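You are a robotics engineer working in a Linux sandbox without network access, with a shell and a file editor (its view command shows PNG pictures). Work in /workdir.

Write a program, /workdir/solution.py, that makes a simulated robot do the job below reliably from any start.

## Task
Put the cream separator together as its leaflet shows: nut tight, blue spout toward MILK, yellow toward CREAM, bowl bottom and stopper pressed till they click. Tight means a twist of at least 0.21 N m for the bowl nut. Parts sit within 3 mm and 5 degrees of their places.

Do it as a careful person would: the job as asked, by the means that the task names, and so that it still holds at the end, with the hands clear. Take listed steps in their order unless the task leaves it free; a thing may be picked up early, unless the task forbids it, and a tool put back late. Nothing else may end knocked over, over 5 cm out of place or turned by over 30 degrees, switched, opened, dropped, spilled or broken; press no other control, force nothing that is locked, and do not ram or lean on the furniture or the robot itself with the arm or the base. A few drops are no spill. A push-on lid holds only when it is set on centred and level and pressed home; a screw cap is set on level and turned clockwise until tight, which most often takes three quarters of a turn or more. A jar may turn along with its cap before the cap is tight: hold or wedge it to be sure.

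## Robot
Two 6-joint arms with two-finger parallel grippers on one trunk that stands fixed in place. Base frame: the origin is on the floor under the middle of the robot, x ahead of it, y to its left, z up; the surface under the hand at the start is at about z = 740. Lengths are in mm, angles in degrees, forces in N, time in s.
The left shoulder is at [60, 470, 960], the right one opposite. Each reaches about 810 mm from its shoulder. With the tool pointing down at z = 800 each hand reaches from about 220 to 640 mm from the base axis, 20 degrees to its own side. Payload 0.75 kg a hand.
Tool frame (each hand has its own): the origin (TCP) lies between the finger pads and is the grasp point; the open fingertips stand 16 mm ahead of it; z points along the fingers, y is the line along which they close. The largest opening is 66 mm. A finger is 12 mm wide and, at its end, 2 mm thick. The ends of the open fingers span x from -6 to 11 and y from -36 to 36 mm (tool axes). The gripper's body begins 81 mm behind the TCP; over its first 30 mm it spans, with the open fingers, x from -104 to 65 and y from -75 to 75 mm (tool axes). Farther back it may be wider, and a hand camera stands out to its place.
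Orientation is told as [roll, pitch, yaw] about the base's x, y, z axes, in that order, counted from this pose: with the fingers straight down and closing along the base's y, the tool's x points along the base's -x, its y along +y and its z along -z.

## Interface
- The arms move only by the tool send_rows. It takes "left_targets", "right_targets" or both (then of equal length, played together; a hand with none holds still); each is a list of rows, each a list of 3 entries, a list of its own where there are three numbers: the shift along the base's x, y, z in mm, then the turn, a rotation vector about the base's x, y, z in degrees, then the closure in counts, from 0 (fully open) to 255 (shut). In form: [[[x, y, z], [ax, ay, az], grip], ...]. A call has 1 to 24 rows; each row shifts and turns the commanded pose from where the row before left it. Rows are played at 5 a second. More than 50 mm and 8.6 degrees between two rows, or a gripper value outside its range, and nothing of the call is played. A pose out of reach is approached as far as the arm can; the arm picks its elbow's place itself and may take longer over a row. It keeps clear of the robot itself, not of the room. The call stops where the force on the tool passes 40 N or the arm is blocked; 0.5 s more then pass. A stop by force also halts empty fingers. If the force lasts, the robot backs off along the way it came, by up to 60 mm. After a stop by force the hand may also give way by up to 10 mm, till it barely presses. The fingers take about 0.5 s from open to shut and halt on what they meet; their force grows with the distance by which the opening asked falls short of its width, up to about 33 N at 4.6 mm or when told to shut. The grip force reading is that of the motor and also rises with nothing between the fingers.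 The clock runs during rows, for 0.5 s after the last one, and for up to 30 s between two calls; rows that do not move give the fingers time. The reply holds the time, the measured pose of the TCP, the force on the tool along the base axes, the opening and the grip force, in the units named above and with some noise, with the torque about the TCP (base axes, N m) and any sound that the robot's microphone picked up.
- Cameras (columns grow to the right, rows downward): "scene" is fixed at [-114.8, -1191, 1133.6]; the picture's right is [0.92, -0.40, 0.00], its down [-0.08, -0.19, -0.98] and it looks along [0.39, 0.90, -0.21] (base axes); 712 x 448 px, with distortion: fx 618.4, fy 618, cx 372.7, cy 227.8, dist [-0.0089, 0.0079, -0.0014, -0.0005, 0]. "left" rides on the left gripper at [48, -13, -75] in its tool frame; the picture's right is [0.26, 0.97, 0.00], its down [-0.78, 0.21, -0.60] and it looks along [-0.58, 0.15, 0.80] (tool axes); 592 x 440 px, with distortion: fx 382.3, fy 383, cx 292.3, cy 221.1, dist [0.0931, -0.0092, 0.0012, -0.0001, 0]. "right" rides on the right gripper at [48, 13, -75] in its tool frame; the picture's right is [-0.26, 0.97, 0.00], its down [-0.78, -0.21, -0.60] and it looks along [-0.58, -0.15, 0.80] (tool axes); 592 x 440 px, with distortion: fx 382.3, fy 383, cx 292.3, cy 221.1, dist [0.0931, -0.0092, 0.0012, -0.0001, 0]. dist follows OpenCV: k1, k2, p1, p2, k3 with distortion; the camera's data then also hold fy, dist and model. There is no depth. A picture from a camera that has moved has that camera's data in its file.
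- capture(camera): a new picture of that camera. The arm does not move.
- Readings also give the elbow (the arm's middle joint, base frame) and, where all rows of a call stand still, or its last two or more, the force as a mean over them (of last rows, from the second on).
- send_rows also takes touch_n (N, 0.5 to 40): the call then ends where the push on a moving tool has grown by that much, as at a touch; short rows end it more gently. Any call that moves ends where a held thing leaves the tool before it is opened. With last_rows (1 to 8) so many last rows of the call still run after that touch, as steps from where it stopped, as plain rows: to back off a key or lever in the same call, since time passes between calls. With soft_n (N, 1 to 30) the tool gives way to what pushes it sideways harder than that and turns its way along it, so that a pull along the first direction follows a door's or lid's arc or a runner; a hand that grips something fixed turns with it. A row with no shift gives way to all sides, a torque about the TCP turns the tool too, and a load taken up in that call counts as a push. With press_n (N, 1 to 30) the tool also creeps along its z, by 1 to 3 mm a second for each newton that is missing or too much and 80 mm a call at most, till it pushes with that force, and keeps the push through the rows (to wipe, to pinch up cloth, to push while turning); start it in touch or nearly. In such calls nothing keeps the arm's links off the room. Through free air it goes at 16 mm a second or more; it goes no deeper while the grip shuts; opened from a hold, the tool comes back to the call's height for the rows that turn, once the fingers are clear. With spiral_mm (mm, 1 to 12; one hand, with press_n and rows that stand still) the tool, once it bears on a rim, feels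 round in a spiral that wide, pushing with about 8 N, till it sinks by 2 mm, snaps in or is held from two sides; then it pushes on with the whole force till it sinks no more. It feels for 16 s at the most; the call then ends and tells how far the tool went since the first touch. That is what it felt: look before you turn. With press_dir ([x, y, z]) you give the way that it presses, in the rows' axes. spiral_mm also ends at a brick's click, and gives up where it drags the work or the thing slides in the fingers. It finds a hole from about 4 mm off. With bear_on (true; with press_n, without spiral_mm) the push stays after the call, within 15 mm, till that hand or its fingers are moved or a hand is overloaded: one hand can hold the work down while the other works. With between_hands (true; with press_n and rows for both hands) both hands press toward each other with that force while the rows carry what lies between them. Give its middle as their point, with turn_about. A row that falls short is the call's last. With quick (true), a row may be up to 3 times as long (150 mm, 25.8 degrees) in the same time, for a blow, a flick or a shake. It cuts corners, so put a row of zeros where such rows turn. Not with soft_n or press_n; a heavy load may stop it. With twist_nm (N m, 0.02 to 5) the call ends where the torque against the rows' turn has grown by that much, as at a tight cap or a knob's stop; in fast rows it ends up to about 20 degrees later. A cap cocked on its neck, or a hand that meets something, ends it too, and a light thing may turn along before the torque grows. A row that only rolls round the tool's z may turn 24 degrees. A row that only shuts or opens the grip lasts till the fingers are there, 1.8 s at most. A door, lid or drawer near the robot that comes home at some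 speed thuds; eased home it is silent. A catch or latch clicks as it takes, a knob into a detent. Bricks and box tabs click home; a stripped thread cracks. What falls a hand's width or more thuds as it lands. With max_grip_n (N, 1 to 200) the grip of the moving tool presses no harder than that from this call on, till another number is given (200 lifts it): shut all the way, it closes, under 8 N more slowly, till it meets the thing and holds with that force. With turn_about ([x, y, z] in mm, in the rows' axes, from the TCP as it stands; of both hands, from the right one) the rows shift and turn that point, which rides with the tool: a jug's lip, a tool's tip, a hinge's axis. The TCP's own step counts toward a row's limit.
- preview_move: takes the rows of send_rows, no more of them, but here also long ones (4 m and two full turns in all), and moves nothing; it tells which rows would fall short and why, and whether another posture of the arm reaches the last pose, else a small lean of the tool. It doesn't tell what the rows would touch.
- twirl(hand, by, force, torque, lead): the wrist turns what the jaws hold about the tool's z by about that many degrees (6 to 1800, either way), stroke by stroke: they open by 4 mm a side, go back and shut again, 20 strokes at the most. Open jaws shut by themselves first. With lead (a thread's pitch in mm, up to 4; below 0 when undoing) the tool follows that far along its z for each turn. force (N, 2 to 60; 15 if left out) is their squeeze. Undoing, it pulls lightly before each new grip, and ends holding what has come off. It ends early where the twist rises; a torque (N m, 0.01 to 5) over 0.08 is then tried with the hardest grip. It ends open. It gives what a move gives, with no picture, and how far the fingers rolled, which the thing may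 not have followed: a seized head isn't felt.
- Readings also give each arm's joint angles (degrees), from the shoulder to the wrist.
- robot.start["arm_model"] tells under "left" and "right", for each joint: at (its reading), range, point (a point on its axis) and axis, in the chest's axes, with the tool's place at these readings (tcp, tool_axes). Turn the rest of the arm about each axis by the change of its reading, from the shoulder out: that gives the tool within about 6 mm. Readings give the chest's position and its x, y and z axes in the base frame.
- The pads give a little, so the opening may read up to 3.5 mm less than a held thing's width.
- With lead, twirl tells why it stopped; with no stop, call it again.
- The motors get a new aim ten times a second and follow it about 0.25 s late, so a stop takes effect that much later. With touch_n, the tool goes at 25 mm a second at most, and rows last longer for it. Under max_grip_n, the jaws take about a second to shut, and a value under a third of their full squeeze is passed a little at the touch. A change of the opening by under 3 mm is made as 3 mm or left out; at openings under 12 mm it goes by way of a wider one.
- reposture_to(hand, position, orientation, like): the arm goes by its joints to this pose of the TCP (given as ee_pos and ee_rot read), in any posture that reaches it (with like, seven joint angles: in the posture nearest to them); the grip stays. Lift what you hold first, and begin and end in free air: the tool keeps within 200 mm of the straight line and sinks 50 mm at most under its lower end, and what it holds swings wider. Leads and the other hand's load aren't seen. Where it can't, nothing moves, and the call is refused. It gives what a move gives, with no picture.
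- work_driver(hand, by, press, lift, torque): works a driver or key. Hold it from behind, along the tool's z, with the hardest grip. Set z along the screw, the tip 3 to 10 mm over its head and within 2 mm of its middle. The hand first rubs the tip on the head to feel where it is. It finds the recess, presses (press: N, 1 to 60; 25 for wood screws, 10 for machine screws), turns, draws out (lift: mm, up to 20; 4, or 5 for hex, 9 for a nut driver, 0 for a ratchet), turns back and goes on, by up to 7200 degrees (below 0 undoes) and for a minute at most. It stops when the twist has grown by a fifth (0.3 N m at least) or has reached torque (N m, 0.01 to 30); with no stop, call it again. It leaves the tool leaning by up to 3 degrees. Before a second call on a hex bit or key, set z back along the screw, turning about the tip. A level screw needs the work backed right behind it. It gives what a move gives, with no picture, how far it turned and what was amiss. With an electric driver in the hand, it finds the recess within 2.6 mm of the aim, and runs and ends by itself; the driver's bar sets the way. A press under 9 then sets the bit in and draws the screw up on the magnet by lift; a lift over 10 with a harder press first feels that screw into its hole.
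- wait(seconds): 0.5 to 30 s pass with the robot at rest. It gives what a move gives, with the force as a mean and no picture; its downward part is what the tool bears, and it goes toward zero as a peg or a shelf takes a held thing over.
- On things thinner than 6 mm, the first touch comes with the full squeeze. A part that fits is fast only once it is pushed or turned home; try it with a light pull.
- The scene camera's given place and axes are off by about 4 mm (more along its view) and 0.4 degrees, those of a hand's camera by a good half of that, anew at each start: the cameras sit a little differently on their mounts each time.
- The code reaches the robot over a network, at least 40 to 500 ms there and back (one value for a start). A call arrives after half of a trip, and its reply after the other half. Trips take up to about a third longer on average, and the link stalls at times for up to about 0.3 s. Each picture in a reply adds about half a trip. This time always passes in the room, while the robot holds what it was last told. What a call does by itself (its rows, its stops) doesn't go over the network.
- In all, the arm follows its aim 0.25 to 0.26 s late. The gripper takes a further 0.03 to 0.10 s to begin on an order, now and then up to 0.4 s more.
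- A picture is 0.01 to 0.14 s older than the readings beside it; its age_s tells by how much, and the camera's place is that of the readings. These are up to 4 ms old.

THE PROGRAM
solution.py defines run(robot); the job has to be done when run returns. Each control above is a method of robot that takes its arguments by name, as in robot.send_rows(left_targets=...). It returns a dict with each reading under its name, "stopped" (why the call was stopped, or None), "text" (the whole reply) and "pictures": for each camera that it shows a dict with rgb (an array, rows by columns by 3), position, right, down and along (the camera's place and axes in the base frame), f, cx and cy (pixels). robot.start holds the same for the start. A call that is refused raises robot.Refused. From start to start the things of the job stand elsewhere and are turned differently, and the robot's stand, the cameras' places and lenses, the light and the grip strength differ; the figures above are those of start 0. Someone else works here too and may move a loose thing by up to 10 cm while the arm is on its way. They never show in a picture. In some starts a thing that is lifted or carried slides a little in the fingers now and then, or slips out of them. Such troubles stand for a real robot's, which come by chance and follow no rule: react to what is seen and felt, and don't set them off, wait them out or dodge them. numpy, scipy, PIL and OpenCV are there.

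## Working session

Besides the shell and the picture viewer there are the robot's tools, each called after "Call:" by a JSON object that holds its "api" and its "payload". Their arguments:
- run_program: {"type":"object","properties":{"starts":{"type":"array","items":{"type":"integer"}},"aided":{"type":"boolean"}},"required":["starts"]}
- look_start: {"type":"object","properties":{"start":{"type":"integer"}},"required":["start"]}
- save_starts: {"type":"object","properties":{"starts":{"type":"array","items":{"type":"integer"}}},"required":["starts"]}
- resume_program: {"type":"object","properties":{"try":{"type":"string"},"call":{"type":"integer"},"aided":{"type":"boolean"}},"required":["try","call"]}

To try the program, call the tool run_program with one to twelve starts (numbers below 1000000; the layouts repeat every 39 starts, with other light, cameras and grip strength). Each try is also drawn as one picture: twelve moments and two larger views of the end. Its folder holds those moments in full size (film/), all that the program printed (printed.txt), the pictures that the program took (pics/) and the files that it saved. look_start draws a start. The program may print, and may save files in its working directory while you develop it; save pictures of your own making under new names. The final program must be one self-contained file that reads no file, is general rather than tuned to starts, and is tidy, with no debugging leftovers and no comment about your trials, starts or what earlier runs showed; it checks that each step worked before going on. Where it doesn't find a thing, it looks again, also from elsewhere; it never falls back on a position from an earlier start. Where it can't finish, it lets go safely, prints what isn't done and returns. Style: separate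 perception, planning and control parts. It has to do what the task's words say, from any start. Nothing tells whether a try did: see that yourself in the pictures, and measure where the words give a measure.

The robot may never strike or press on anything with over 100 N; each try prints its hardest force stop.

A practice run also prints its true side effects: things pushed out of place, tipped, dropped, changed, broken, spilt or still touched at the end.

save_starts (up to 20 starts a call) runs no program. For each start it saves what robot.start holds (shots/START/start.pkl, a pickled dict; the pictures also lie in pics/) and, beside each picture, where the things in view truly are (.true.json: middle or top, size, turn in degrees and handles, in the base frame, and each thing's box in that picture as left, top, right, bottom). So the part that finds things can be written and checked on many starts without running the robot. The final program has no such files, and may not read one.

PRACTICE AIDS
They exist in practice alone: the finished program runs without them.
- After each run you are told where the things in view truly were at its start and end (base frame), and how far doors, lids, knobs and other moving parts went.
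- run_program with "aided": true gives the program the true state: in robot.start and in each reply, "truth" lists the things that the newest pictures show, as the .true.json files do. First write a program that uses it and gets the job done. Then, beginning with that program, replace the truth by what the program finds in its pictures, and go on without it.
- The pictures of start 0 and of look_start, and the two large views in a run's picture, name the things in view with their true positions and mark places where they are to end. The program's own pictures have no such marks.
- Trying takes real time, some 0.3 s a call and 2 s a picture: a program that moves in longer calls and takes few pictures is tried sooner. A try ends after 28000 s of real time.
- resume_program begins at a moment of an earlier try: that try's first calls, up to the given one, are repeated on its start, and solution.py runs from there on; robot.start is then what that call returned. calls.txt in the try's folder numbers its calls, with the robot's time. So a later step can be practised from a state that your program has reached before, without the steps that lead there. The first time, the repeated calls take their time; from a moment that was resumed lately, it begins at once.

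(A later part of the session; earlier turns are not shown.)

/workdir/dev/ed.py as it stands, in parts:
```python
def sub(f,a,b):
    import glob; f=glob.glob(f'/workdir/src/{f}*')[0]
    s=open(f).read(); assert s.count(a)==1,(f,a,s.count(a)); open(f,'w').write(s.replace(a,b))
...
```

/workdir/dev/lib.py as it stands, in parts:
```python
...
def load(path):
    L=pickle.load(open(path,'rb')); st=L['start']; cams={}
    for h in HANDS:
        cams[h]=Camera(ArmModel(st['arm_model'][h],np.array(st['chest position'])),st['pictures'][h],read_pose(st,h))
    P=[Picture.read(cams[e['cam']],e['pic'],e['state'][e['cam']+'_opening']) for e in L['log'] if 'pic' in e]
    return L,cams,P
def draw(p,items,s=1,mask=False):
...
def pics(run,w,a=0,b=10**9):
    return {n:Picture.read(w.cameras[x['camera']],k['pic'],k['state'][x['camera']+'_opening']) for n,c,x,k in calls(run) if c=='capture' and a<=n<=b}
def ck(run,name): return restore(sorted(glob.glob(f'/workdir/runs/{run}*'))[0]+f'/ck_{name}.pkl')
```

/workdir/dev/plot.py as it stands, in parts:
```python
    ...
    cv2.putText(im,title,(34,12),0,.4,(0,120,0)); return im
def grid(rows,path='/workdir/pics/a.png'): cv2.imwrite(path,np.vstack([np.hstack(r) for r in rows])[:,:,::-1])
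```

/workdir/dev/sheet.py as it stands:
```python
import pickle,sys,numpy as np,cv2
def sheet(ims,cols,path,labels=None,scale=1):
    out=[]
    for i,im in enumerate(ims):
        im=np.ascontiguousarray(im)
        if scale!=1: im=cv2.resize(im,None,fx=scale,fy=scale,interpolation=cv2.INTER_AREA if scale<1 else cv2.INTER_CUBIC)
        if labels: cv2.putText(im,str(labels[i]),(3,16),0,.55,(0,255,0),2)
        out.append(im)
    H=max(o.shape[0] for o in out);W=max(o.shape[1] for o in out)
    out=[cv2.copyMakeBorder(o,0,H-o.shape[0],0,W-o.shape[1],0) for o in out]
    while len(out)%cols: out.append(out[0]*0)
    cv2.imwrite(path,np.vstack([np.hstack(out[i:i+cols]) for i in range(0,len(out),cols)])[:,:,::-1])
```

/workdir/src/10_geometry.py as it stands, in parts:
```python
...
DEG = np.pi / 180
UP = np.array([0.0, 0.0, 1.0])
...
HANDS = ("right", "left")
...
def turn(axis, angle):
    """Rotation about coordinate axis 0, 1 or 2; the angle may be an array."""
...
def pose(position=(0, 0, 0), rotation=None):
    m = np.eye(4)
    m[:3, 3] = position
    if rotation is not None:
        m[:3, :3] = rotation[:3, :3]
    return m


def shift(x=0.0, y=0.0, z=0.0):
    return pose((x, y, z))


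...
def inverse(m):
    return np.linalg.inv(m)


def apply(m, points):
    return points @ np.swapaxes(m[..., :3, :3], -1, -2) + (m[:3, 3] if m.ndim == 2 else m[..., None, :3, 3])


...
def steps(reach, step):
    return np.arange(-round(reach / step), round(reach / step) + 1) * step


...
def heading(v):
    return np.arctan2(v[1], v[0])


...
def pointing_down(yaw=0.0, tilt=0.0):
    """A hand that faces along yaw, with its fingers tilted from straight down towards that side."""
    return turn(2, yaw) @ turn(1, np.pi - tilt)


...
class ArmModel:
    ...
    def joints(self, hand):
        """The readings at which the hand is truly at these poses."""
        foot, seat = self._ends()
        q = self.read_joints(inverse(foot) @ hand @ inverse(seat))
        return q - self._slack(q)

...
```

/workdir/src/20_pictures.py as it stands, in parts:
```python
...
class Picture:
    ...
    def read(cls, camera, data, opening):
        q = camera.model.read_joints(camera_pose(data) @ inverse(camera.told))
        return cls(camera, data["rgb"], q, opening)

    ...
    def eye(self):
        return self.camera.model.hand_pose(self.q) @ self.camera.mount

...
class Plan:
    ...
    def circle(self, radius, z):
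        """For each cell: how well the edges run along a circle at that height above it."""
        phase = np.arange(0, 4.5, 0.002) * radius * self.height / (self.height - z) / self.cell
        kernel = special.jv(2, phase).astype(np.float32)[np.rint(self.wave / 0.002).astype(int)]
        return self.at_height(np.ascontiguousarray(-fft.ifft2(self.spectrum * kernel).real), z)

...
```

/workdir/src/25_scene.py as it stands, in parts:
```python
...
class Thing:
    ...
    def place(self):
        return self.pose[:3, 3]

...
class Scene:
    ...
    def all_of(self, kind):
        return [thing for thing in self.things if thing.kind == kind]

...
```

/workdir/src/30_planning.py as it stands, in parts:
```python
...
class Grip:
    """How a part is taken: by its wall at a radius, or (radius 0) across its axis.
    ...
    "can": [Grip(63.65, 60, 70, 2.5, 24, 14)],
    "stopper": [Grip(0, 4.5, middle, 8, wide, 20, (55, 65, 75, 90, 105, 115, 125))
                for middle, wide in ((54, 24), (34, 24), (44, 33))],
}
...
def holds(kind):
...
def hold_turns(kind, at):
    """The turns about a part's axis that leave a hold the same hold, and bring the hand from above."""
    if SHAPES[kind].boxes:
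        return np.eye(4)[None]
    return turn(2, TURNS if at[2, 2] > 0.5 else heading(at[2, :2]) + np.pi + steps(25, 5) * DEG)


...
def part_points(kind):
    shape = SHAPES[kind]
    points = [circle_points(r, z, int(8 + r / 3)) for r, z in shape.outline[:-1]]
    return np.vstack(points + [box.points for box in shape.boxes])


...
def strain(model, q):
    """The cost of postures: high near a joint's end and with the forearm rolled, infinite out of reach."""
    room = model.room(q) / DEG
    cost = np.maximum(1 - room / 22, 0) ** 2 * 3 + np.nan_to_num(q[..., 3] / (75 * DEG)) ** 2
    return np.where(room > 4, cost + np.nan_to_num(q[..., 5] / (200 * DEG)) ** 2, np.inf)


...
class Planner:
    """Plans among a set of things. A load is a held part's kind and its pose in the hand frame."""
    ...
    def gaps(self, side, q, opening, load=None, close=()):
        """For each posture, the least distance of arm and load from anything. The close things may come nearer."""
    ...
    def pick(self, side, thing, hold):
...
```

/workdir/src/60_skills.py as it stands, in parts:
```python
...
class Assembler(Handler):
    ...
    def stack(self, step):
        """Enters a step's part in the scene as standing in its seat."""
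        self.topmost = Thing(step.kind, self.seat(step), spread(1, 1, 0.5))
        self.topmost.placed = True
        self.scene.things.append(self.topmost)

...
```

```bash
cd /workdir; cat src/25_scene.py
```

```text
# ======================================================================================
# Perception: finding the parts, and the arms' errors with them
# ======================================================================================

@dataclass(frozen=True)
class Kind:
    """How a thing is known: by its clearest circles, and by the colour along one more; each is (radius, height)."""
    count: int
    circles: tuple
    paint: tuple
    colour: object = lambda r, g, b: True
    support: float = 0.55


KINDS = {
    "base": Kind(1, ((48, 66), (50.1, 57.9), (55.9, 57.9), (11.9, 68.9)), (53, 58), lambda r, g, b: b < r),
    "bottom": Kind(1, ((35.8, 19), (37.7, 16), (43, 8), (43, 0)), (25, 19), lambda r, g, b: g > 0.7 * r),
    "ring": Kind(1, ((38.3, 9.3), (43.4, 9.3)), (41, 4.9), lambda r, g, b: g < 0.6 * r),
    "disc": Kind(4, ((32.9, 0), (13.5, 22), (10.4, 22)), (26, 6.3)),
    "hood": Kind(1, ((41.9, 33.9), (18, 65), (10.6, 65)), (31, 43.5), lambda r, g, b: g > 0.65 * r),
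    "nut": Kind(1, ((15.8, 14), (6.1, 14)), (11, 14), lambda r, g, b: b < 0.66 * r, support=0.5),
    "blue": Kind(1, ((45.8, 65), (49.1, 65), (54.9, 58)), (52.5, 58), lambda r, g, b: b > 0.95 * r),
    "yellow": Kind(1, ((45.8, 53), (49.1, 53), (54.9, 46)), (52.5, 46), lambda r, g, b: b < 0.8 * g and g > 0.65 * r),
    "chamber": Kind(1, ((55, 12.9), (27.1, 39), (25.4, 39)), (42, 13), lambda r, g, b: b > 0.45 * r),
    "float": Kind(1, ((22, 9.7), (22, 0), (5.9, 24)), (15, 9.8), lambda r, g, b: g < 0.62 * r),
    "can": Kind(1, ((64.9, 78), (62.4, 78)), (25, 16)),
    "holder": Kind(1, ((24, 22), (6.6, 22)), (15, 22), lambda r, g, b: g > 0.58 * r),
    "stopper": Kind(1, (), (9.3, 78), lambda r, g, b: r < 130, support=0.46),
}

ALL_ROUND = np.arange(0, 360, 0.25) * DEG
KNOB = 78.0
STOPPER_RESTS = ((9.5, 91.3), (17.0, 84.5))
LYING_STOPPER = Shape(edges=[[(x0 - KNOB, side * r0, 0), (x1 - KNOB, side * r1, 0)] for side in (-1, 1)
                             for r0, x0, r1, x1 in ((9.2, 87, 9.2, 68), (4, 66, 4, 21), (6, 14, 6, 4), (0, 88, 8, 88))])


def circle_points(radius, z, count=24):
    angles = np.linspace(0, 2 * np.pi, count, endpoint=False)
    return np.c_[radius * np.cos(angles), radius * np.sin(angles), np.full(count, z)]


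def axis_difference(a, b):
    """The twist that nudges b's origin and axis onto a's."""
    return np.concatenate([a[..., :3, 3] - b[..., :3, 3], np.cross(b[..., :3, 2], a[..., :3, 2])], axis=-1)


class Thing:
    """A thing at one place, with what is known of that place beforehand and the sightings of it there."""

    def __init__(self, kind, at, doubt):
        self.kind, self.shape = kind, SHAPES[kind]
        self.pose, self.anchor, self.doubt = at, at, doubt
        self.sightings = []
        self.votes = np.zeros(len(ALL_ROUND))
        self.placed = False

    @classmethod
    def on_table(cls, kind, at):
        if kind == "stopper":
            level = aimed(at, unit(at[:3, 2] * [1, 1, 0]))
            return cls(kind, pose(np.r_[at[:2, 3], TABLE + 10], level), spread(50, 3, 5, 20))
        upright = pose(np.r_[at[:2, 3], TABLE + (4.5 if kind == "ring" else 0)], aimed(at, UP))
        return cls(kind, upright, spread(50, 5, 1) if kind == "ring" else spread(50, 0.1, 0.05))

    @property
    def place(self):
        return self.pose[:3, 3]

    @property
    def evidence(self):
        return np.inf if self.placed else sum((seen.support - 0.4) * seen.share for seen in self.sightings)

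    @property
    def paleness(self):
        """Blue over red: low for brass, high for steel."""
        ratios = [seen.colour[2] / seen.colour[0] for seen in self.sightings if seen.colour is not None]
        return np.median(ratios or [1.0])

    def shown_in(self, picture):
        return any(seen.q is picture.q for seen in self.sightings)

    def orient(self, picture, others):
        """Turns the thing about its axis to where its boxes fit the pictures so far best."""
        self.votes += np.maximum(picture.turn_scores(self.shape, pose(self.place), ALL_ROUND, others), 0) ** 2
        self.pose = pose(self.place, turn(2, ALL_ROUND[self.votes.argmax()]))


def stopper_guesses(picture, plan):
    """Poses of a lying stopper whose knob would be one of the dark, colourless spots."""
    red, _, blue = cv2.split(cv2.GaussianBlur(picture.rgb, (0, 0), 1.5))
    dull = np.clip((190 - red - 2 * np.abs(red - blue)) / 70, 0, 1) * np.clip(6 * blue / (red + 1) - 1.6, 0, 1)
    dull = plan.at_height(sample(dull * picture.usable, plan.pixels), 12)
    spot, around = (cv2.GaussianBlur(dull, (0, 0), size / plan.cell) for size in (4, 14))
    points, directions = LYING_STOPPER.contour(np.zeros(3), 4)
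    tries = twist_grid(steps(6, 1.5), steps(6, 1.5), about_z=np.arange(0, 360, 2.5) * DEG)
    for place in plan.peaks(spot - around, 0.15, 4):
        poses = nudged(pose(np.r_[place, TABLE + 12]), tries)
        scores = picture.agreement(points, directions, poses)
        scores += 0.6 * sample(spot, (poses[:, :2, 3] - plan.corner) / plan.cell)
        for height, tilt in STOPPER_RESTS if scores.max() > 0.45 else ():
            knob = poses[scores.argmax()]
            knob = nudged(knob, np.r_[(knob[:3, 3] - plan.eye) * (12 - height) / plan.height, 0, 0, 0])
            yield from knob @ turn(2, steps(6, 3) * DEG) @ turn(1, tilt * DEG) @ shift(z=-KNOB)


def detect(picture, kinds, rough, known=()):
    """The things of these kinds that stand on the table in the picture, as (kind, sighting).

    With rough, the camera's pose is still some millimetres and degrees off.
    """
    plan, found = Plan(picture), []
    for kind in kinds:
        looks, shape = KINDS[kind], SHAPES[kind]
        if kind == "stopper":
            guesses, doubt, tries = stopper_guesses(picture, plan), spread(5, 8, 3, 5) if rough else spread(5, 1.5, 1.5, 5), None
        else:
            score = np.mean([plan.circle(*circle) for circle in looks.circles], axis=0)
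            guesses = [Thing.on_table(kind, pose(np.r_[place, 0])).pose
                       for place in plan.peaks(score, 0.17, looks.count + 2)]
            doubt = spread(5, 8, 3) if rough else spread(5, 5 if kind == "ring" else 1.5, 0.7)
        for guess in guesses:
            if kind != "stopper":
                ray = (guess[:3, 3] - plan.eye) / -plan.height
                tries = twist_grid(*[steps(1.5, 1.5)] * 2, steps(12 if rough else 4.5 * (kind == "ring"), 1.5))
                tries[:, :2] += tries[:, 2:3] * ray[:2]
            seen = picture.fit(shape, guess, doubt, tries, known, boxes=False)
            if seen is not None and seen.support > looks.support:
                seen.colour = picture.colour(apply(seen.pose, circle_points(*looks.paint)))
                if seen.colour is not None and looks.colour(*seen.colour):
                    found.append((kind, seen))
    accepted, standing = [], list(known)
    for kind, seen in sorted(found, key=lambda f: -f[1].support - 0.002 * SHAPES[f[0]].radius):
        points, _, share = picture.contour(SHAPES[kind], seen.pose, 6, standing, boxes=False)
        points = apply(seen.pose, points)
        if share > 0.4 and all(np.percentile(other.shape.distance(apply(inverse(other.pose), points)), 10) > 0
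                               for other in standing):
            accepted.append((kind, seen))
            standing.append(Thing(kind, seen.pose, None))
    return accepted


def ink_blueness(base, middle, pictures):
    """Above 0 for a blue word about this heading on the base's wall, below for a brown one, 0 if none is seen."""
    angles, heights = np.meshgrid(middle + steps(16, 0.25) * DEG, np.arange(19, 25.5, 0.25))
    word = base.place + np.dstack([50.1 * np.cos(angles), 50.1 * np.sin(angles), heights])
    outwards = np.array([np.cos(middle), np.sin(middle), 0])
    for picture in sorted(pictures, key=lambda p: -unit(p.eye[:3, 3] - word[0, 64]) @ outwards):
        if (unit(picture.eye[:3, 3] - word[0, 64]) @ outwards > 0.3
                and picture.shows(word[::5, ::8].reshape(-1, 3), [base]).mean() > 0.9):
            tones = np.log(sample(picture.rgb, picture.pixels(word)) + 5)
            red, _, blue = cv2.split(tones - cv2.blur(tones, (31, 1)))
            if np.median(tones[..., 1] - tones[..., 0]) > -0.45 and red.std() > 0.05:
                return 1 - (red * blue).sum() / (red * red).sum()
    return 0.0


def milk_heading(base, pictures):
    """The way that the label's blue word, MILK, points: square to the line of the tabs. None if it isn't seen."""
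    line = heading(base.pose[:3, 0])
    for front in (line, line + np.pi):
        inks = [ink_blueness(base, front + side * 26 * DEG, pictures) for side in (1, -1)]
        note("inks", front=front / DEG, inks=inks)
        if abs(inks[0] - inks[1]) > 0.35:
            return front + np.sign(inks[0] - inks[1]) * np.pi / 2
    return None


def find_held(picture, held):
    """Sights a part in the hand near its last pose there, or where it may have slid or swung to between the pads."""
    hand = picture.camera.model.hand_pose(picture.q)
    pads = hand @ shift(z=-6)
    slides = nudged(np.eye(4), np.vstack([twist_grid(steps(8, 1), 0, np.arange(-4, 11), 0, steps(24, 1.5) * DEG),
                                          twist_grid(0, 0, np.arange(-2, 7), steps(14, 1) * DEG, steps(9, 1.5) * DEG)]))
    poses = pads @ slides @ inverse(pads) @ held.pose
    points, directions, _ = picture.contour(held.shape, held.pose, 12, (), boxes=False)
    guesses = held.pose, poses[picture.agreement(points, directions, poses).argmax()]
    found = [picture.fit(held.shape, guess, spread(3, 3, 4, 0.01), twist_grid(*[steps(reach, 0.75)] * 3), boxes=False)
             for guess, reach in zip(guesses, (3, 1.5))]
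    scores = [0 if seen is None else seen.support - doubt for seen, doubt in zip(found, (0, 0.03))]
    seen = found[np.argmax(scores)]
    note("held", scores=np.array(scores), moved=seen and axis_difference(seen.pose, held.pose), draw=(picture, [(held.shape, seen.pose)] if seen else []))
    if max(scores) < 0.36:
        return None
    if held.shape.boxes and (turned := picture.turned_to_fit(held.shape, seen.pose)) is not None:
        note("held nozzle", off=difference(turned, held.pose))
        seen.relative = inverse(picture.eye) @ turned
    return seen


def find_near(picture, thing, others, reach, rise):
    """A part as the picture shows it at its seat, or up to reach beside and rise above that; or None."""
    beside = [steps(reach, 0.75)] * 2
    if thing.kind == "stopper":
        fits = [(spread(2, 3, 2), twist_grid(*beside, (0, 3), *[steps(4, 0.8) * DEG] * 2), 0)]
    else:
        fits = [(spread(2, 0.3, 0.2), twist_grid(*beside), 0),
                (spread(2, 3, 2), twist_grid(*beside, np.arange(-1.5, rise, 0.75)), 0.03)]
    best, least = None, 0.4
    for doubt, tries, handicap in fits:
        seen = picture.fit(thing.shape, thing.pose, doubt, tries, others, boxes=False)
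        note("near", support=seen and seen.support, share=seen and seen.share, off=seen and axis_difference(seen.pose, thing.pose))
        if seen is not None and seen.support - handicap > least and seen.pose[2, 3] > thing.place[2] - 3.5:
            best, least = seen, seen.support - handicap
    if best is None:
        return None
    colour = picture.colour(apply(best.pose, circle_points(*KINDS[thing.kind].paint)), others)
    if colour is not None and not KINDS[thing.kind].colour(*colour):
        return None
    at = picture.turned_to_fit(thing.shape, best.pose) if thing.shape.boxes else best.pose
    return None if at is None else Thing(thing.kind, at, None)


def find_leaflet(base, pictures):
    """The leaflet that stands behind the base, by its foot and its slanting sides."""
    at = pose(base.place + [200, 0, 0])
    for edges, tries in (([[(0, -170, 1), (0, 170, 1)]], twist_grid(steps(70, 2), about_z=steps(12, 0.5) * DEG)),
                         ([[(0, y, 1), (80, y, 158)] for y in (-210, 210)], twist_grid(y=steps(90, 2)))):
        poses = nudged(at, tries)
        contour = Shape(edges=edges).contour(np.zeros(3), 8)
        at = poses[sum(np.maximum(picture.agreement(*contour, poses), 0) ** 2 for picture in pictures).argmax()]
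    return Thing("leaflet", at, None)


class Scene:
    """What stands where. Every sighting also serves to work out the arms' errors.

    Former things no longer stand where they were sighted. Odds tell, over the table, where to look for a missing one.
    """

    FLOOR = np.diag(spread(0.2, 0.3, 0.25, 0.25) ** 2)
    GRID = twist_grid(np.arange(230, 760, 25), np.arange(-720, 460, 25), TABLE + 5)[:, :3]

    def __init__(self, cameras):
        self.cameras = cameras
        self.things = []
        self.former = []
        self.fixtures = []
        self.in_hand = None
        self.odds = np.ones(len(self.GRID))

    def all_of(self, kind):
        return [thing for thing in self.things if thing.kind == kind]

    def loose(self, kind):
        return [thing for thing in self.all_of(kind) if not thing.placed]

    def remove(self, thing):
        if thing in self.things:
            self.things.remove(thing)
            self.former.append(thing)

    def add_loose(self, thing):
        thing.anchor, thing.doubt = thing.pose, spread(3, 3, 5)
        self.things.append(thing)

    def suspect(self, place):
        """Something has gone astray near this place."""
        distance = np.linalg.norm((self.GRID - place)[:, :2], axis=1)
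        self.odds += 4 * np.exp(-(distance / 110) ** 2) + 0.5 * np.exp(-distance / 200)

    def likeliest_spot(self):
        """Among or near the known things, but not under one of them."""
        outline = self.outline()
        odds = self.odds * [np.exp(min(cv2.pointPolygonTest(outline, p[:2], True) + 30, 0) / 25) for p in self.GRID]
        for thing in self.things + self.fixtures:
            local = apply(inverse(thing.pose), self.GRID)
            covered = np.linalg.norm(local[:, :2], axis=1) < thing.shape.outline[:, 0].max(initial=0) + 10
            odds[(covered & (thing.kind != "stopper")) | (thing.shape.distance(local) < 10)] = 0
        distance = np.linalg.norm(self.GRID[:, None] - self.GRID, axis=2)
        return self.GRID[(np.exp(-(distance / 45) ** 2) @ odds).argmax()]

    def outline(self):
        """The hull of all places where things have stood."""
        return cv2.convexHull(np.array([thing.place[:2] for thing in self.things + self.former], np.float32))

    def rule_out(self, spot):
        self.odds *= 1 - 0.7 * np.exp(-(np.linalg.norm(self.GRID - spot, axis=1) / 60) ** 2)

    def _expected(self, kind):
        return KINDS[kind].count - (kind == self.in_hand)

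    def missing(self):
        return [kind for kind in KINDS if len(self.all_of(kind)) < self._expected(kind)]

    def _keep_best(self):
        self.things = [thing for kind in KINDS
                       for thing in sorted(self.all_of(kind), key=lambda t: -t.evidence)[:self._expected(kind)]]

    def _take_in(self, picture, kinds, rough=False):
        """Adds the things of these kinds that the picture shows."""
        known = [thing for thing in self.things if thing.placed or thing.kind not in kinds]
        for kind, seen in detect(picture, kinds, rough, known):
            near = [thing for thing in self.loose(kind)
                    if np.linalg.norm((thing.place - seen.pose[:3, 3])[:2]) < (45 if rough else 10)]
            if not near:
                near.append(Thing.on_table(kind, seen.pose))
                self.things += near
            if not near[0].shown_in(picture):
                near[0].sightings.append(seen)

    def _sight(self, picture, thing, held):
        """Fits a thing near where it is thought to be; None where it is out of view."""
        middle = apply(inverse(picture.eye) @ thing.pose, np.array([0, 0, thing.shape.height / 2]))
        if not (40 < middle[2] < 450 and np.hypot(*middle[:2]) < middle[2] + thing.shape.radius):
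            return None
        others = [other for other in [*self.things, *held] if other is not thing
                  and np.linalg.norm(other.place - thing.place) < 350]
        seen = picture.fit(thing.shape, thing.pose, spread(3, 2, 1, 3), twist_grid(*[steps(3, 0.75)] * 2), others,
                           boxes=False)
        if seen is not None:
            seen.colour = picture.colour(apply(seen.pose, circle_points(*KINDS[thing.kind].paint)), others)
        return seen

    def _note_view(self, picture):
        """Takes from a picture which way nozzles and tabs point, and which parts of the table have been seen."""
        for thing in self.things:
            if thing.shape.boxes and thing.shown_in(picture):
                thing.orient(picture, [other for other in self.things if other is not thing
                                       and np.linalg.norm(other.place - thing.place) < 200])
        near = np.linalg.norm(self.GRID - picture.eye[:3, 3], axis=1) < 480
        seen = picture.shows(self.GRID[near], self.things)
        around = np.mean([picture.shows(self.GRID[near] + off) for off in circle_points(40, 10, 8)], axis=0)
        self.odds[near] *= 1 - 0.85 * seen * around ** 4

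    def survey(self, pictures):
        """Finds all things anew: first roughly, then with the arms' errors known from that."""
        for rough in (True, False):
            self.things = []
            for picture in pictures:
                self._take_in(picture, KINDS, rough)
            self._keep_best()
            self.adjust(12)
        for picture in pictures:
            self._note_view(picture)

    def update(self, picture, held=()):
        """Sights the known things, drops those that should show in the picture but don't, and adds missing ones."""
        for thing in [thing for thing in self.things if thing.sightings or not thing.placed]:
            seen = self._sight(picture, thing, held)
            if seen is not None and seen.share > 0.15 and seen.support > KINDS[thing.kind].support - 0.11:
                thing.sightings.append(seen)
            elif seen is not None and seen.share > 0.6 and seen.support < 0.33 and not thing.placed:
                note("gone", kind=thing.kind, s=seen.support, share=seen.share, draw=(picture, [(thing.shape, thing.pose)]))
                self.remove(thing)
                self.suspect(thing.place)
        if self.missing():
            self._take_in(picture, self.missing())
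            self._keep_best()
        self.adjust()
        self._note_view(picture)

    def renew(self, thing):
        """The thing, moved to its last sighting if the earlier ones don't agree with that."""
        seen = thing.sightings[-1]
        if np.linalg.norm(axis_difference(seen.pose, thing.pose) * [1, 1, 0, 40, 40, 0]) < 2:
            return thing
        moved = Thing(thing.kind, aimed(pose(seen.pose[:3, 3], thing.pose), seen.pose[:3, 2]), thing.doubt)
        moved.anchor, moved.sightings, moved.votes = thing.anchor, [thing.sightings.pop()], thing.votes
        self.remove(thing)
        self.things.append(moved)
        self.adjust()
        return moved

    def adjust(self, rounds=4):
        """Fits the arms' errors and the things' poses to all sightings."""
        things = [thing for thing in self.things + self.former if thing.sightings]
        size = len(ArmModel.SPREAD)
        first = size * len(self.cameras)
        prior = 1 / np.concatenate([ArmModel.SPREAD] * len(self.cameras) + [t.doubt for t in things]) ** 2
        for done in range(rounds):
            normal = np.diag(prior)
            pull = -prior * np.concatenate([camera.model.errors for camera in self.cameras]
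                                           + [axis_difference(t.pose, t.anchor) for t in things])
            for n, camera in enumerate(self.cameras):
                pairs = [(k, seen) for k, thing in enumerate(things) for seen in thing.sightings
                         if seen.camera is camera]
                if not pairs:
                    continue
                q = np.array([seen.q for _, seen in pairs])
                poses = camera.model.hand_pose(q) @ np.array([seen.in_hand for _, seen in pairs])
                twists = camera.model.error_twists(q)
                twists[..., :3] += np.cross(twists[..., 3:], poses[:, None, :3, 3])
                for (k, seen), at, twist in zip(pairs, poses, twists):
                    miss = axis_difference(at, things[k].pose)
                    weight = seen.weight @ np.linalg.inv(3 * np.eye(6) + self.FLOOR @ seen.weight)
                    weight = weight / (1 + miss @ weight @ miss / (12 * 3.0 ** max(rounds - 5 - done, 0)))
                    rows = np.c_[twist.T, -np.eye(6)]
                    columns = np.r_[n * size:(n + 1) * size, first + 6 * k:first + 6 * k + 6]
                    normal[np.ix_(columns, columns)] += rows.T @ weight @ rows
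                    pull[columns] -= rows.T @ weight @ miss
            step = np.linalg.solve(normal, pull)
            for camera, change in zip(self.cameras, step[:first].reshape(-1, size)):
                camera.model.errors += change
            for thing, change in zip(things, step[first:].reshape(-1, 6)):
                axis = thing.pose[:3, 2]
                thing.pose = nudged(thing.pose, np.r_[change[:3], change[3:] - (change[3:] @ axis) * axis])
```

```bash
cd /workdir; ls runs/026_start103 | head -30; cat dev/t16.py; cat dev/lib.py; python - <<'E'
import json,glob
d=json.load(open(sorted(glob.glob('shots/25/pics/*scene*.true.json'))[0]))
print(d if len(str(d))<5000 else str(d)[:5000])
E
```

```text
calls.pkl
calls.txt
ck_step0.pkl
ck_step1.pkl
ck_step10.pkl
ck_step11.pkl
ck_step12.pkl
ck_step13.pkl
ck_step2.pkl
ck_step3.pkl
ck_step4.pkl
ck_step5.pkl
ck_step6.pkl
ck_step7.pkl
ck_step8.pkl
ck_step9.pkl
film
film.png
n0027_before_grip.jpg
n0030_before_grip.jpg
n0038_held.jpg
n0040_held.jpg
n0054_before_grip.jpg
n0057_before_grip.jpg
n0064_held.jpg
n0066_held.jpg
n0068_held.jpg
n0090_seated.jpg
n0092_before_grip.jpg
n0095_before_grip.jpg
from t10 import *
for s in [int(a) for a in sys.argv[1:]] or range(39):
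    cams,things,base=fake(s); out=[]; t0=time.time(); base.placed=True
    small=[t for t in things if t.kind in('nut','float','stopper')]; rows={t:[] for t in small}
    for k,step in enumerate(STEPS):
        for t in small:
            if not t.placed and t in things and k in (0,1,2,6,7,8,9,10,11,12,13): rows[t].append(Planner(cams,things).pick_cost(t))
        c=[t for t in things if t.kind==step.kind and not t.placed and getattr(t,'brass',False)==('brass' in step.name)]
        if c: things.remove(c[0])
        n=Thing(step.kind,seat_of(step,base,np.pi/2),None); n.placed=True; things.append(n)
    print(s,base.place[:2].astype(int),' | '.join(f"{t.kind[:3]} {(t.place-base.place)[:2].astype(int)} "+''.join('-' if not np.isfinite(c) else str(min(9,int(c))) for c in rows[t]) for t in small),flush=True)
import sys,glob,pickle,json,time
sys.path.insert(0,'/workdir/dev')
from sheet import sheet
from prof import NAMES, objects
for f in sorted(glob.glob('/workdir/src/*.py')):
    exec(compile(open(f).read(),f,'exec'))
np.set_printoptions(precision=2,suppress=True,linewidth=220)
def truth(s):
    T={}
    for f in glob.glob(f'/workdir/shots/{s%39}/pics/*.true.json'):
        for t in json.load(open(f))['things']: T[(t['name'],tuple(t['centre']))]=t
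    return list(T.values())
def read_pose(st,h):
    return pose(st[h+'_ee_pos'],Rotation.from_euler('xyz',st[h+'_ee_rot'],degrees=True).as_matrix())@pointing_down()
def load(path):
    L=pickle.load(open(path,'rb')); st=L['start']; cams={}
    for h in HANDS:
        cams[h]=Camera(ArmModel(st['arm_model'][h],np.array(st['chest position'])),st['pictures'][h],read_pose(st,h))
    P=[Picture.read(cams[e['cam']],e['pic'],e['state'][e['cam']+'_opening']) for e in L['log'] if 'pic' in e]
    return L,cams,P
def draw(p,items,s=1,mask=False):
    im=p.rgb.astype(np.uint8)
    if mask: im=im.copy(); im[p.usable==0,2]=120
    im=cv2.resize(im,None,fx=s,fy=s,interpolation=cv2.INTER_CUBIC)
    for it in items:
        shape,at=it[:2]; col=it[2] if len(it)>2 else (0,255,255)
        X,_,_=p.contour(shape,at,4,())
        for u,v in (p.pixels(apply(at,X))+.5)*s-.5: cv2.circle(im,(int(round(u)),int(round(v))),1 if s>2 else 0,col,-1)
    return im[::-1,::-1]
exec(compile(open('/workdir/dev/harness.py').read(),'harness','exec'))
def note(what,draw=None,**k): os.environ.get("NOTE") and print(what,k)
def calls(run):
    f=open(sorted(glob.glob(f'/workdir/runs/{run}*'))[0]+'/calls.pkl','rb'); out=[]
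    while True:
        try: out.append(pickle.load(f))
        except EOFError: return out
def pics(run,w,a=0,b=10**9):
    return {n:Picture.read(w.cameras[x['camera']],k['pic'],k['state'][x['camera']+'_opening']) for n,c,x,k in calls(run) if c=='capture' and a<=n<=b}
def ck(run,name): return restore(sorted(glob.glob(f'/workdir/runs/{run}*'))[0]+f'/ck_{name}.pkl')
{'time_s': 0.0, 'things': [{'name': 'rubber ring', 'centre': [338.0, 104.0, 751.0], 'size': [87.0, 87.0, 5.0], 'yaw': -73.0, 'tilt': 0, 'foot_top_z': [749.0, 754.0], 'box': [190, 209, 233, 231]}, {'name': 'steel disc', 'centre': [445.0, -24.0, 751.0], 'size': [66.0, 66.0, 22.0], 'yaw': 20.0, 'tilt': 0, 'foot_top_z': [740.0, 762.0], 'box': [268, 224, 294, 244]}, {'name': 'steel disc', 'centre': [500.0, 117.0, 751.0], 'size': [66.0, 66.0, 22.0], 'yaw': -95.0, 'tilt': 0, 'foot_top_z': [740.0, 762.0], 'box': [265, 191, 294, 210]}, {'name': 'steel disc', 'centre': [476.0, 225.0, 751.0], 'size': [66.0, 66.0, 22.0], 'yaw': 131.0, 'tilt': 0, 'foot_top_z': [740.0, 762.0], 'box': [237, 178, 265, 195]}, {'name': 'brass top disc', 'centre': [653.0, 148.0, 751.0], 'size': [66.0, 66.0, 22.0], 'yaw': -22.0, 'tilt': 0, 'foot_top_z': [740.0, 762.0], 'box': [318, 172, 345, 187]}, {'name': 'bowl hood', 'centre': [573.0, 3.0, 772.0], 'size': [84.0, 84.0, 65.0], 'yaw': -67.0, 'tilt': 0, 'foot_top_z': [740.0, 805.0], 'box': [312, 184, 351, 221]}, {'name': 'blue milk spout', 'centre': [342.0, -316.0, 772.0], 'size': [159.0, 110.0, 65.0], 'yaw': 90.0, 'tilt': 0, 'foot_top_z': [740.0, 805.0], 'box': [259, 272, 333, 345]}, {'name': 'yellow cream spout', 'centre': [506.0, -317.0, 766.0], 'size': [159.0, 110.0, 53.0], 'yaw': -106.0, 'tilt': 0, 'foot_top_z': [740.0, 793.0], 'box': [353, 249, 417, 316]}, {'name': 'float chamber', 'centre':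 [390.0, -513.0, 759.0], 'size': [110.0, 110.0, 39.0], 'yaw': 147.0, 'tilt': 0, 'foot_top_z': [740.0, 779.0], 'box': [360, 359, 440, 425]}, {'name': 'orange float', 'centre': [609.0, -167.0, 752.0], 'size': [44.0, 44.0, 24.0], 'yaw': 120.0, 'tilt': 0, 'foot_top_z': [740.0, 764.0], 'box': [379, 231, 401, 248]}, {'name': 'milk can', 'centre': [718.0, -465.0, 779.0], 'size': [130.0, 130.0, 78.0], 'yaw': -20.0, 'tilt': 0, 'foot_top_z': [740.0, 818.0], 'box': [506, 240, 588, 311]}, {'name': 'bowl bottom', 'centre': [303.0, -21.0, 786.0], 'size': [86.0, 86.0, 92.0], 'yaw': -89.0, 'tilt': 0, 'foot_top_z': [740.0, 832.0], 'box': [193, 213, 239, 267]}, {'name': 'bowl nut', 'centre': [626.0, -94.0, 747.0], 'size': [32.0, 32.0, 14.0], 'yaw': 111.0, 'tilt': 0, 'foot_top_z': [740.0, 754.0], 'box': [368, 217, 384, 229]}, {'name': 'can stopper', 'centre': [537.0, -133.0, 754.0], 'size': [22.0, 22.0, 88.0], 'yaw': 97.0, 'tilt': 84, 'foot_top_z': [738.0, 769.0], 'box': [350, 239, 367, 251]}, {'name': 'ring rest', 'centre': [338.0, 104.0, 744.0], 'size': [104.0, 60.0, 9.0], 'yaw': -73.0, 'tilt': 0, 'foot_top_z': [740.0, 749.0], 'box': [185, 209, 239, 233]}, {'name': 'stopper holder', 'centre': [310.0, -150.0, 751.0], 'size': [48.0, 48.0, 22.0], 'yaw': -90.0, 'tilt': 0, 'foot_top_z': [740.0, 762.0], 'box': [230, 268, 259, 294]}]}
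```

```bash
cd /workdir; export OMP_NUM_THREADS=1; cat > dev/t40.py <<'E'
from lib import *
run=sys.argv[1]
w=ck(run,'step0')
st=w.scene.all_of('stopper')[0]
print(st.pose, w.base.pose)
# top view
im=np.full((800,800,3),255,np.uint8); c=st.place[:2]
def px(p): return (int(400-(p[1]-c[1])*2.5),int(400-(p[0]-c[0])*2.5))
for t in w.scene.things:
    for p in apply(t.pose,part_points(t.kind)): cv2.circle(im,px(p),1,(0,0,0),-1)
    cv2.putText(im,t.kind,px(t.place),0,.5,(0,0,255))
cv2.imwrite('/workdir/pics/a.png',im)
P=pics(run,w,0,26)
best=sorted(P.values(),key=lambda p:np.linalg.norm(p.eye[:3,3]-st.place))[:2]
cv2.imwrite('/workdir/pics/b.png',np.vstack([np.hstack([draw(p,[(st.shape,st.pose)])[:,:,::-1] for p in best])]))
E
cd dev; python t40.py 026_start103
```

```text
[[  0.01   0.99   0.13 537.71]
 [ -0.08   0.13  -0.99 -92.68]
 [ -1.    -0.     0.08 749.73]
 [  0.     0.     0.     1.  ]] [[   1.      0.      0.    475.96]
 [  -0.      1.      0.   -152.52]
 [   0.      0.      1.    740.  ]
 [   0.      0.      0.      1.  ]]
```

View /workdir/pics/b.png

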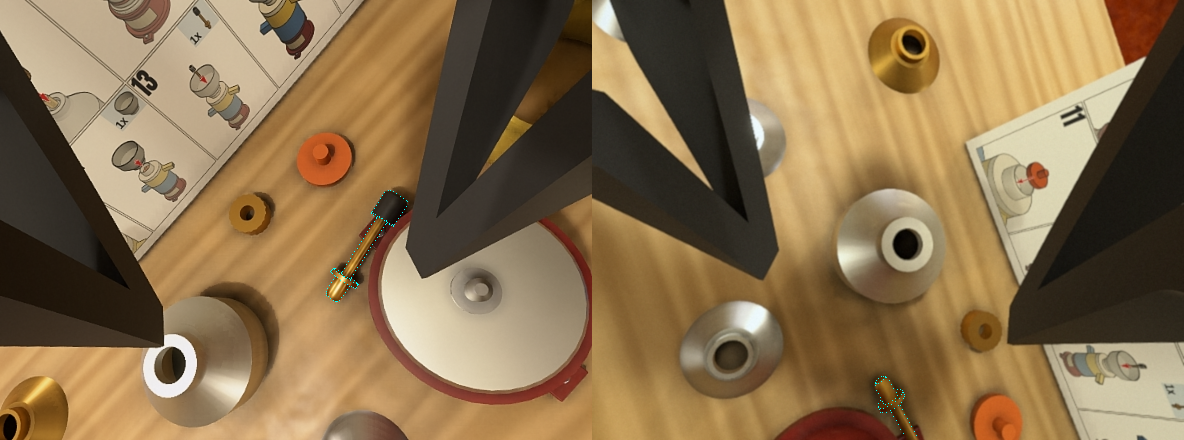

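View /workdir/pics/a.png

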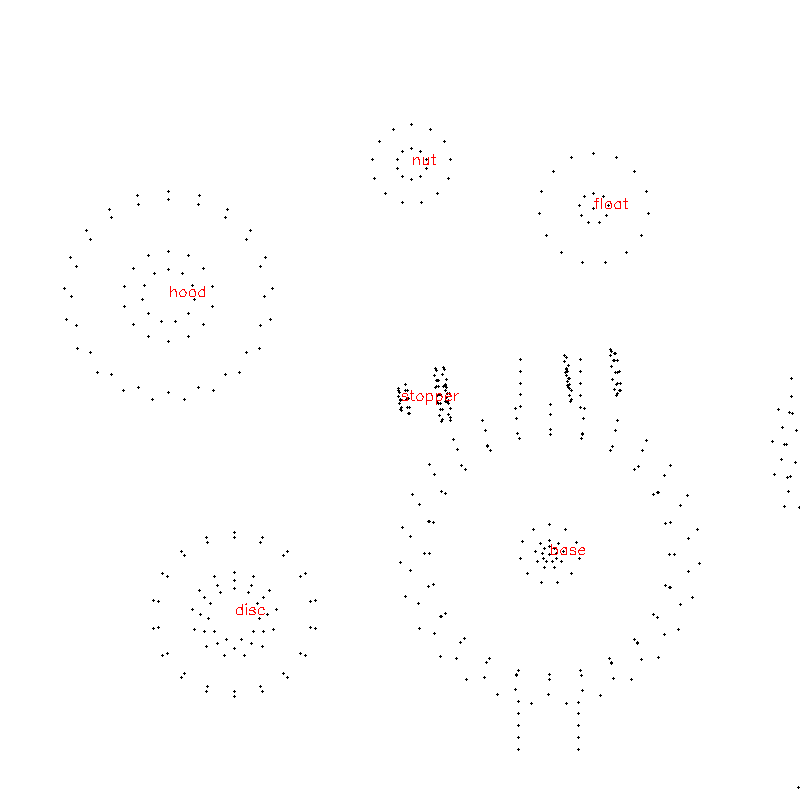

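```bash
cd /workdir; export OMP_NUM_THREADS=1; cat dev/ed.py; python - <<'E'
exec(open('dev/ed.py').read())
sub('30','''    "stopper": [Grip(0, 4.5, middle, 8, wide, 20, (55, 65, 75, 90, 105, 115, 125))
                for middle, wide in ((54, 24), (34, 24), (44, 33))],''','''    "stopper": [Grip(0, 4.5, middle, width, wide, 22, (55, 65, 75, 90, 105, 115, 125))
                for middle, width, wide in ((54, 8, 24), (34, 8, 24), (44, 8, 33), (7, 12, 24))],''')
E
cat > dev/t41.py <<'E'
from lib import *
run=sys.argv[1]
for k in (0,1,2,6,7,8,9,10):
    w=ck(run,f'step{k}')
    st=w.scene.all_of('stopper')[0]
    p=w.planner
    res=[]
    for side in HANDS:
        for h in holds('stopper'):
            hand,c=p.pick(side,st,h)
            if np.isfinite(c): res.append((round(c+h.cost,1),side,h.grip.middle,round(np.arccos(-h.hand[2,2])/DEG)))
    print(k,sorted(res)[:6])
E
cd dev; python t41.py 026_start103
```

```text
def sub(f,a,b):
    import glob; f=glob.glob(f'/workdir/src/{f}*')[0]
    s=open(f).read(); assert s.count(a)==1,(f,a,s.count(a)); open(f,'w').write(s.replace(a,b))
def between(f,a,b,new):
    import glob; f=glob.glob(f'/workdir/src/{f}*')[0]
    s=open(f).read(); assert s.count(a)==1,(f,a,s.count(a)); i=s.index(a); j=s.index(b,i) if b else len(s); open(f,'w').write(s[:i]+new+s[j:])
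0 []
1 []
2 []
6 []
7 []
8 []
9 []
10 []
```

```bash
cd /workdir; export OMP_NUM_THREADS=1; cat > dev/t41.py <<'E'
from lib import *
run=sys.argv[1]
w=ck(run,'step0')
st=w.scene.all_of('stopper')[0]
p=w.planner
for side in HANDS:
  model=w.cameras[side].model
  for h in holds('stopper'):
    if h.grip.middle not in(7,34): continue
    hands=st.pose@hold_turns('stopper',st.pose)@h.hand
    q=model.joints(np.stack([hands@shift(z=-b) for b in (0,15,35,60)],axis=1))
    s=strain(model,q).max(axis=1)
    g=np.array([p.gaps(side,qq,h.grip.wide,close=[st]).min() if np.isfinite(ss) else np.nan for qq,ss in zip(q,s)])
    if np.isfinite(s).any(): 
        k=np.nanargmax(g)
        who={t.kind:round(Planner(w.cameras,[t]).gaps(side,q[k],h.grip.wide,close=[st]).min(),1) for t in p.things}
        print(side,h.grip.middle,round(np.arccos(-h.hand[2,2])/DEG),np.round(s,1),np.round(g,0),{a:b for a,b in who.items() if b<5})
E
cd dev; python t41.py 026_start103
```

```text
right 34 55 [inf inf inf 2.1 1.4 0.9 0.7 0.5 0.5 0.6 0.7] [ nan  nan  nan  -7. -10. -13. -16. -19. -23. -25. -28.] {'base': np.float64(-7.2), 'yellow': np.float64(-1.0)}
right 34 55 [inf inf inf 2.1 1.3 0.9 0.7 0.6 0.6 0.8 1. ] [ nan  nan  nan  -7. -10. -13. -16. -19. -21. -24. -28.] {'base': np.float64(-7.3)}
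right 34 65 [inf inf inf inf 1.5 0.9 0.6 0.4 0.3 0.3 0.6] [ nan  nan  nan  nan -10. -13. -16. -19. -21. -23. -28.] {'base': np.float64(-10.0)}
right 34 65 [inf inf inf inf 1.5 0.8 0.5 0.3 0.3 0.3 0.6] [ nan  nan  nan  nan -10. -13. -16. -19. -22. -24. -25.] {'base': np.float64(-10.4)}
right 34 75 [inf inf inf inf 2.2 1.2 0.7 0.4 0.3 0.3 0.4] [ nan  nan  nan  nan  -9. -12. -15. -18. -21. -23. -25.] {'base': np.float64(-9.1)}
right 34 75 [inf inf inf inf inf 1.1 0.6 0.3 0.1 0.1 0.1] [ nan  nan  nan  nan  nan -14. -17. -20. -23. -25. -26.] {'base': np.float64(-14.4)}
right 34 90 [inf inf inf inf inf inf 1.6 1.  0.7 0.6 0.6] [ nan  nan  nan  nan  nan  nan -15. -18. -20. -23. -25.] {'base': np.float64(-14.6)}
right 34 90 [inf inf inf inf inf inf 1.6 0.8 0.4 0.3 0.2] [ nan  nan  nan  nan  nan  nan -14. -17. -21. -25. -29.] {'base': np.float64(-14.1)}
right 34 105 [inf inf inf inf inf inf inf inf 2.1 1.6 1.4] [ nan  nan  nan  nan  nan  nan  nan  nan -19. -22. -24.] {'base': np.float64(-19.4)}
right 34 105 [inf inf inf inf inf inf inf inf inf 1.4 1. ] [ nan  nan  nan  nan  nan  nan  nan  nan  nan -22. -24.] {'base': np.float64(-22.2)}
right 7 55 [inf inf inf inf 1.8 1.2 0.8 0.6 0.5 0.5 0.7] [ nan  nan  nan  nan -15. -17. -20. -22. -24. -27. -28.] {'base': np.float64(-14.6), 'yellow': np.float64(2.1)}
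right 7 55 [inf inf inf inf 1.8 1.2 0.8 0.7 0.6 0.7 1. ] [ nan  nan  nan  nan -16. -19. -21. -24. -26. -29. -33.] {'base': np.float64(-15.7)}
right 7 65 [inf inf inf inf 2.2 1.3 0.8 0.5 0.4 0.3 0.6] [ nan  nan  nan  nan -11. -14. -17. -20. -23. -27. -31.] {'base': np.float64(-11.4)}
right 7 65 [inf inf inf inf 2.2 1.2 0.7 0.4 0.3 0.3 0.5] [ nan  nan  nan  nan -10. -13. -17. -20. -24. -28. -30.] {'base': np.float64(-10.1)}
right 7 75 [inf inf inf inf inf 1.9 1.1 0.7 0.5 0.4 0.4] [ nan  nan  nan  nan  nan -13. -16. -19. -21. -24. -26.] {'base': np.float64(-12.7)}
right 7 75 [inf inf inf inf inf 1.9 1.  0.5 0.3 0.1 0.1] [ nan  nan  nan  nan  nan  -8. -12. -15. -19. -24. -27.] {'base': np.float64(-8.2)}
right 7 90 [inf inf inf inf inf inf inf 1.7 1.1 0.8 0.8] [ nan  nan  nan  nan  nan  nan  nan -13. -16. -18. -20.] {'base': np.float64(-13.2)}
right 7 90 [inf inf inf inf inf inf inf 1.6 0.9 0.5 0.4] [ nan  nan  nan  nan  nan  nan  nan -10. -13. -15. -17.] {'base': np.float64(-10.5)}
right 7 105 [inf inf inf inf inf inf inf inf inf 2.6 2. ] [ nan  nan  nan  nan  nan  nan  nan  nan  nan -10. -12.] {'base': np.float64(-9.9)}
right 7 105 [inf inf inf inf inf inf inf inf inf inf 1.9] [nan nan nan nan nan nan nan nan nan nan -4.] {'base': np.float64(-4.1), 'bottom': np.float64(2.0), 'ring': np.float64(2.0), 'disc': np.float64(2.0), 'hood': np.float64(2.0), 'nut': np.float64(2.0), 'blue': np.float64(2.0), 'yellow': np.float64(2.0), 'chamber': np.float64(2.0), 'float': np.float64(2.0), 'can': np.float64(2.0), 'holder': np.float64(2.0), 'stopper': np.float64(2.0), 'leaflet': np.float64(2.0), 'rest': np.float64(2.0)}
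```

```bash
cd /workdir; export OMP_NUM_THREADS=1; cat > dev/t41.py <<'E'
from lib import *
run=sys.argv[1]
w=ck(run,sys.argv[2])
st=w.scene.all_of('stopper')[0]
p=w.planner
res=[]
for side in HANDS:
  model=w.cameras[side].model
  for middle,wide in ((7,24),(7,33),(30,24),(34,33),(44,33),(54,24),(78,34)):
   for tilt in range(25,165,10):
    for roll in (0,np.pi):
      hand=shift(z=middle)@pointing_down(0,tilt*DEG)@turn(2,roll)@shift(z=4.5)
      mid=shift(*apply(st.pose,middle*UP))
      for skew in (0,) if wide!=33 else (-45,-30,-15,0,15,30,45):
        hands=mid@turn(2,skew*DEG)@inverse(mid)@st.pose@turn(2,heading(st.pose[2,:2])+np.pi+steps(40,5)*DEG)@hand
        q=model.joints(np.stack([hands@shift(z=-b) for b in (0,15,35,60)],axis=1))
        s=strain(model,q).max(axis=1)
        g=np.array([p.gaps(side,qq,wide,close=[st]).min() if np.isfinite(ss) else -99 for qq,ss in zip(q,s)])
        k=g.argmax()
        if g[k]>0: res.append((round(g[k],1),side,middle,wide,tilt,round(roll),skew,steps(40,5)[k],round(s[k],1)))
for r in sorted(res)[::-1][:40]: print(*r)
E
cd dev; python t41.py 026_start103 step0; echo; python t41.py 026_start103 step7 | head -20
```

```text
2.9 right 7 33 75 3 -45 -15 2.0
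```

```bash
cd /workdir; export OMP_NUM_THREADS=1; cat > dev/t41.py <<'E'
from lib import *
run=sys.argv[1]
w=ck(run,sys.argv[2])
st=w.scene.all_of('stopper')[0]
p=w.planner
res=[]
for side in HANDS:
  model=w.cameras[side].model
  for middle,wide in ((78,26),(78,30),(82,26),(82,30),(85,28),(3,24),(5,20)):
   for tilt in range(15,175,10):
    for roll in (0,np.pi):
      hand=shift(z=middle)@pointing_down(0,tilt*DEG)@turn(2,roll)@shift(z=4.5)
      mid=shift(*apply(st.pose,middle*UP))
      for skew in (-30,-20,-10,0,10,20,30):
        hands=mid@turn(2,skew*DEG)@inverse(mid)@st.pose@turn(2,heading(st.pose[2,:2])+np.pi+steps(40,5)*DEG)@hand
        q=model.joints(np.stack([hands@shift(z=-b) for b in (0,15,35,60)],axis=1))
        s=strain(model,q).max(axis=1)
        g=np.array([p.gaps(side,qq,wide,close=[st]).min() if np.isfinite(ss) else -99 for qq,ss in zip(q,s)])
        k=g.argmax()
        if g[k]>-3: 
            who={t.kind:round(float(Planner(w.cameras,[t]).gaps(side,q[k],wide,close=[st]).min()),1) for t in p.things}
            res.append((round(g[k],1),side,middle,wide,tilt,round(roll),skew,steps(40,5)[k],round(s[k],1),sorted(who.items(),key=lambda a:a[1])[:2]))
for r in sorted(res)[::-1][:25]: print(*r)
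E
cd dev; python t41.py 026_start103 step0; echo; python t41.py 026_start103 step7 | head -10
```

```text
8.1 right 85 28 65 0 -30 -30 2.3 [('base', 8.1), ('stopper', 8.8)]
6.6 right 85 28 55 0 20 0 1.6 [('base', 6.6), ('yellow', 7.2)]
6.1 right 85 28 55 0 10 -10 2.4 [('base', 6.1), ('yellow', 10.6)]
5.8 right 82 30 65 0 30 0 1.8 [('base', 5.8), ('stopper', 9.1)]
5.8 right 82 26 55 0 20 0 1.7 [('base', 5.8), ('stopper', 8.9)]
5.8 right 78 26 55 0 -30 -35 2.0 [('yellow', 5.8), ('base', 6.8)]
5.5 right 82 30 55 3 30 5 1.9 [('base', 5.5), ('stopper', 8.9)]
5.4 right 82 30 65 0 -30 -30 2.3 [('base', 5.4), ('stopper', 9.6)]
5.4 right 82 30 55 0 30 5 1.9 [('yellow', 5.4), ('base', 5.5)]
5.4 right 78 30 55 0 -30 -35 2.0 [('base', 5.4), ('yellow', 5.8)]
5.1 right 85 28 65 3 -30 -30 2.2 [('yellow', 5.1), ('base', 7.0)]
5.1 right 82 30 55 0 20 0 1.7 [('base', 5.1), ('yellow', 8.4)]
5.1 right 78 26 65 0 -30 -30 2.4 [('base', 5.1), ('stopper', 8.1)]
4.8 right 85 28 65 0 30 0 1.7 [('stopper', 4.8), ('base', 7.1)]
4.8 right 85 28 55 3 20 0 1.6 [('base', 4.8), ('stopper', 9.8)]
4.5 right 78 26 55 3 30 5 2.0 [('base', 4.5), ('stopper', 9.3)]
4.5 right 78 26 55 0 30 5 2.0 [('base', 4.5), ('yellow', 8.7)]
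4.3 right 82 30 55 0 -30 -30 1.5 [('base', 4.3), ('yellow', 6.4)]
4.3 right 78 26 55 0 20 0 1.7 [('base', 4.3), ('stopper', 9.0)]
4.2 right 85 28 55 0 -30 -30 1.5 [('yellow', 4.2), ('base', 7.1)]
4.1 right 82 30 65 3 -30 -30 2.3 [('base', 4.1), ('yellow', 4.9)]
3.9 right 82 26 65 3 -30 -30 2.3 [('stopper', 3.9), ('yellow', 4.9)]
3.9 right 82 26 65 0 -30 -30 2.3 [('stopper', 3.9), ('base', 7.1)]
3.9 right 78 26 45 3 20 0 2.6 [('base', 3.9), ('yellow', 4.0)]
3.8 right 85 28 65 3 -20 -20 1.6 [('base', 3.8), ('stopper', 10.1)]

8.1 right 85 28 65 0 -30 -30 2.3 [('base', 8.1), ('stopper', 8.7)]
7.0 right 85 28 55 0 20 0 1.6 [('base', 7.0), ('yellow', 8.2)]
6.7 right 78 26 55 0 -30 -35 2.1 [('yellow', 6.7), ('base', 6.8)]
6.0 right 82 30 55 3 30 5 1.9 [('base', 6.0), ('stopper', 8.9)]
6.0 right 82 30 55 0 30 5 1.9 [('base', 6.0), ('yellow', 6.3)]
6.0 right 82 26 55 0 20 0 1.6 [('base', 6.0), ('stopper', 8.9)]
5.8 right 85 28 55 0 -30 -30 1.5 [('yellow', 5.8), ('base', 7.1)]
5.4 right 82 30 55 0 20 0 1.6 [('base', 5.4), ('yellow', 9.3)]
5.3 right 82 30 65 0 -30 -30 2.4 [('base', 5.3), ('stopper', 9.6)]
5.1 right 78 30 55 0 -30 -35 2.1 [('base', 5.1), ('yellow', 6.7)]
```

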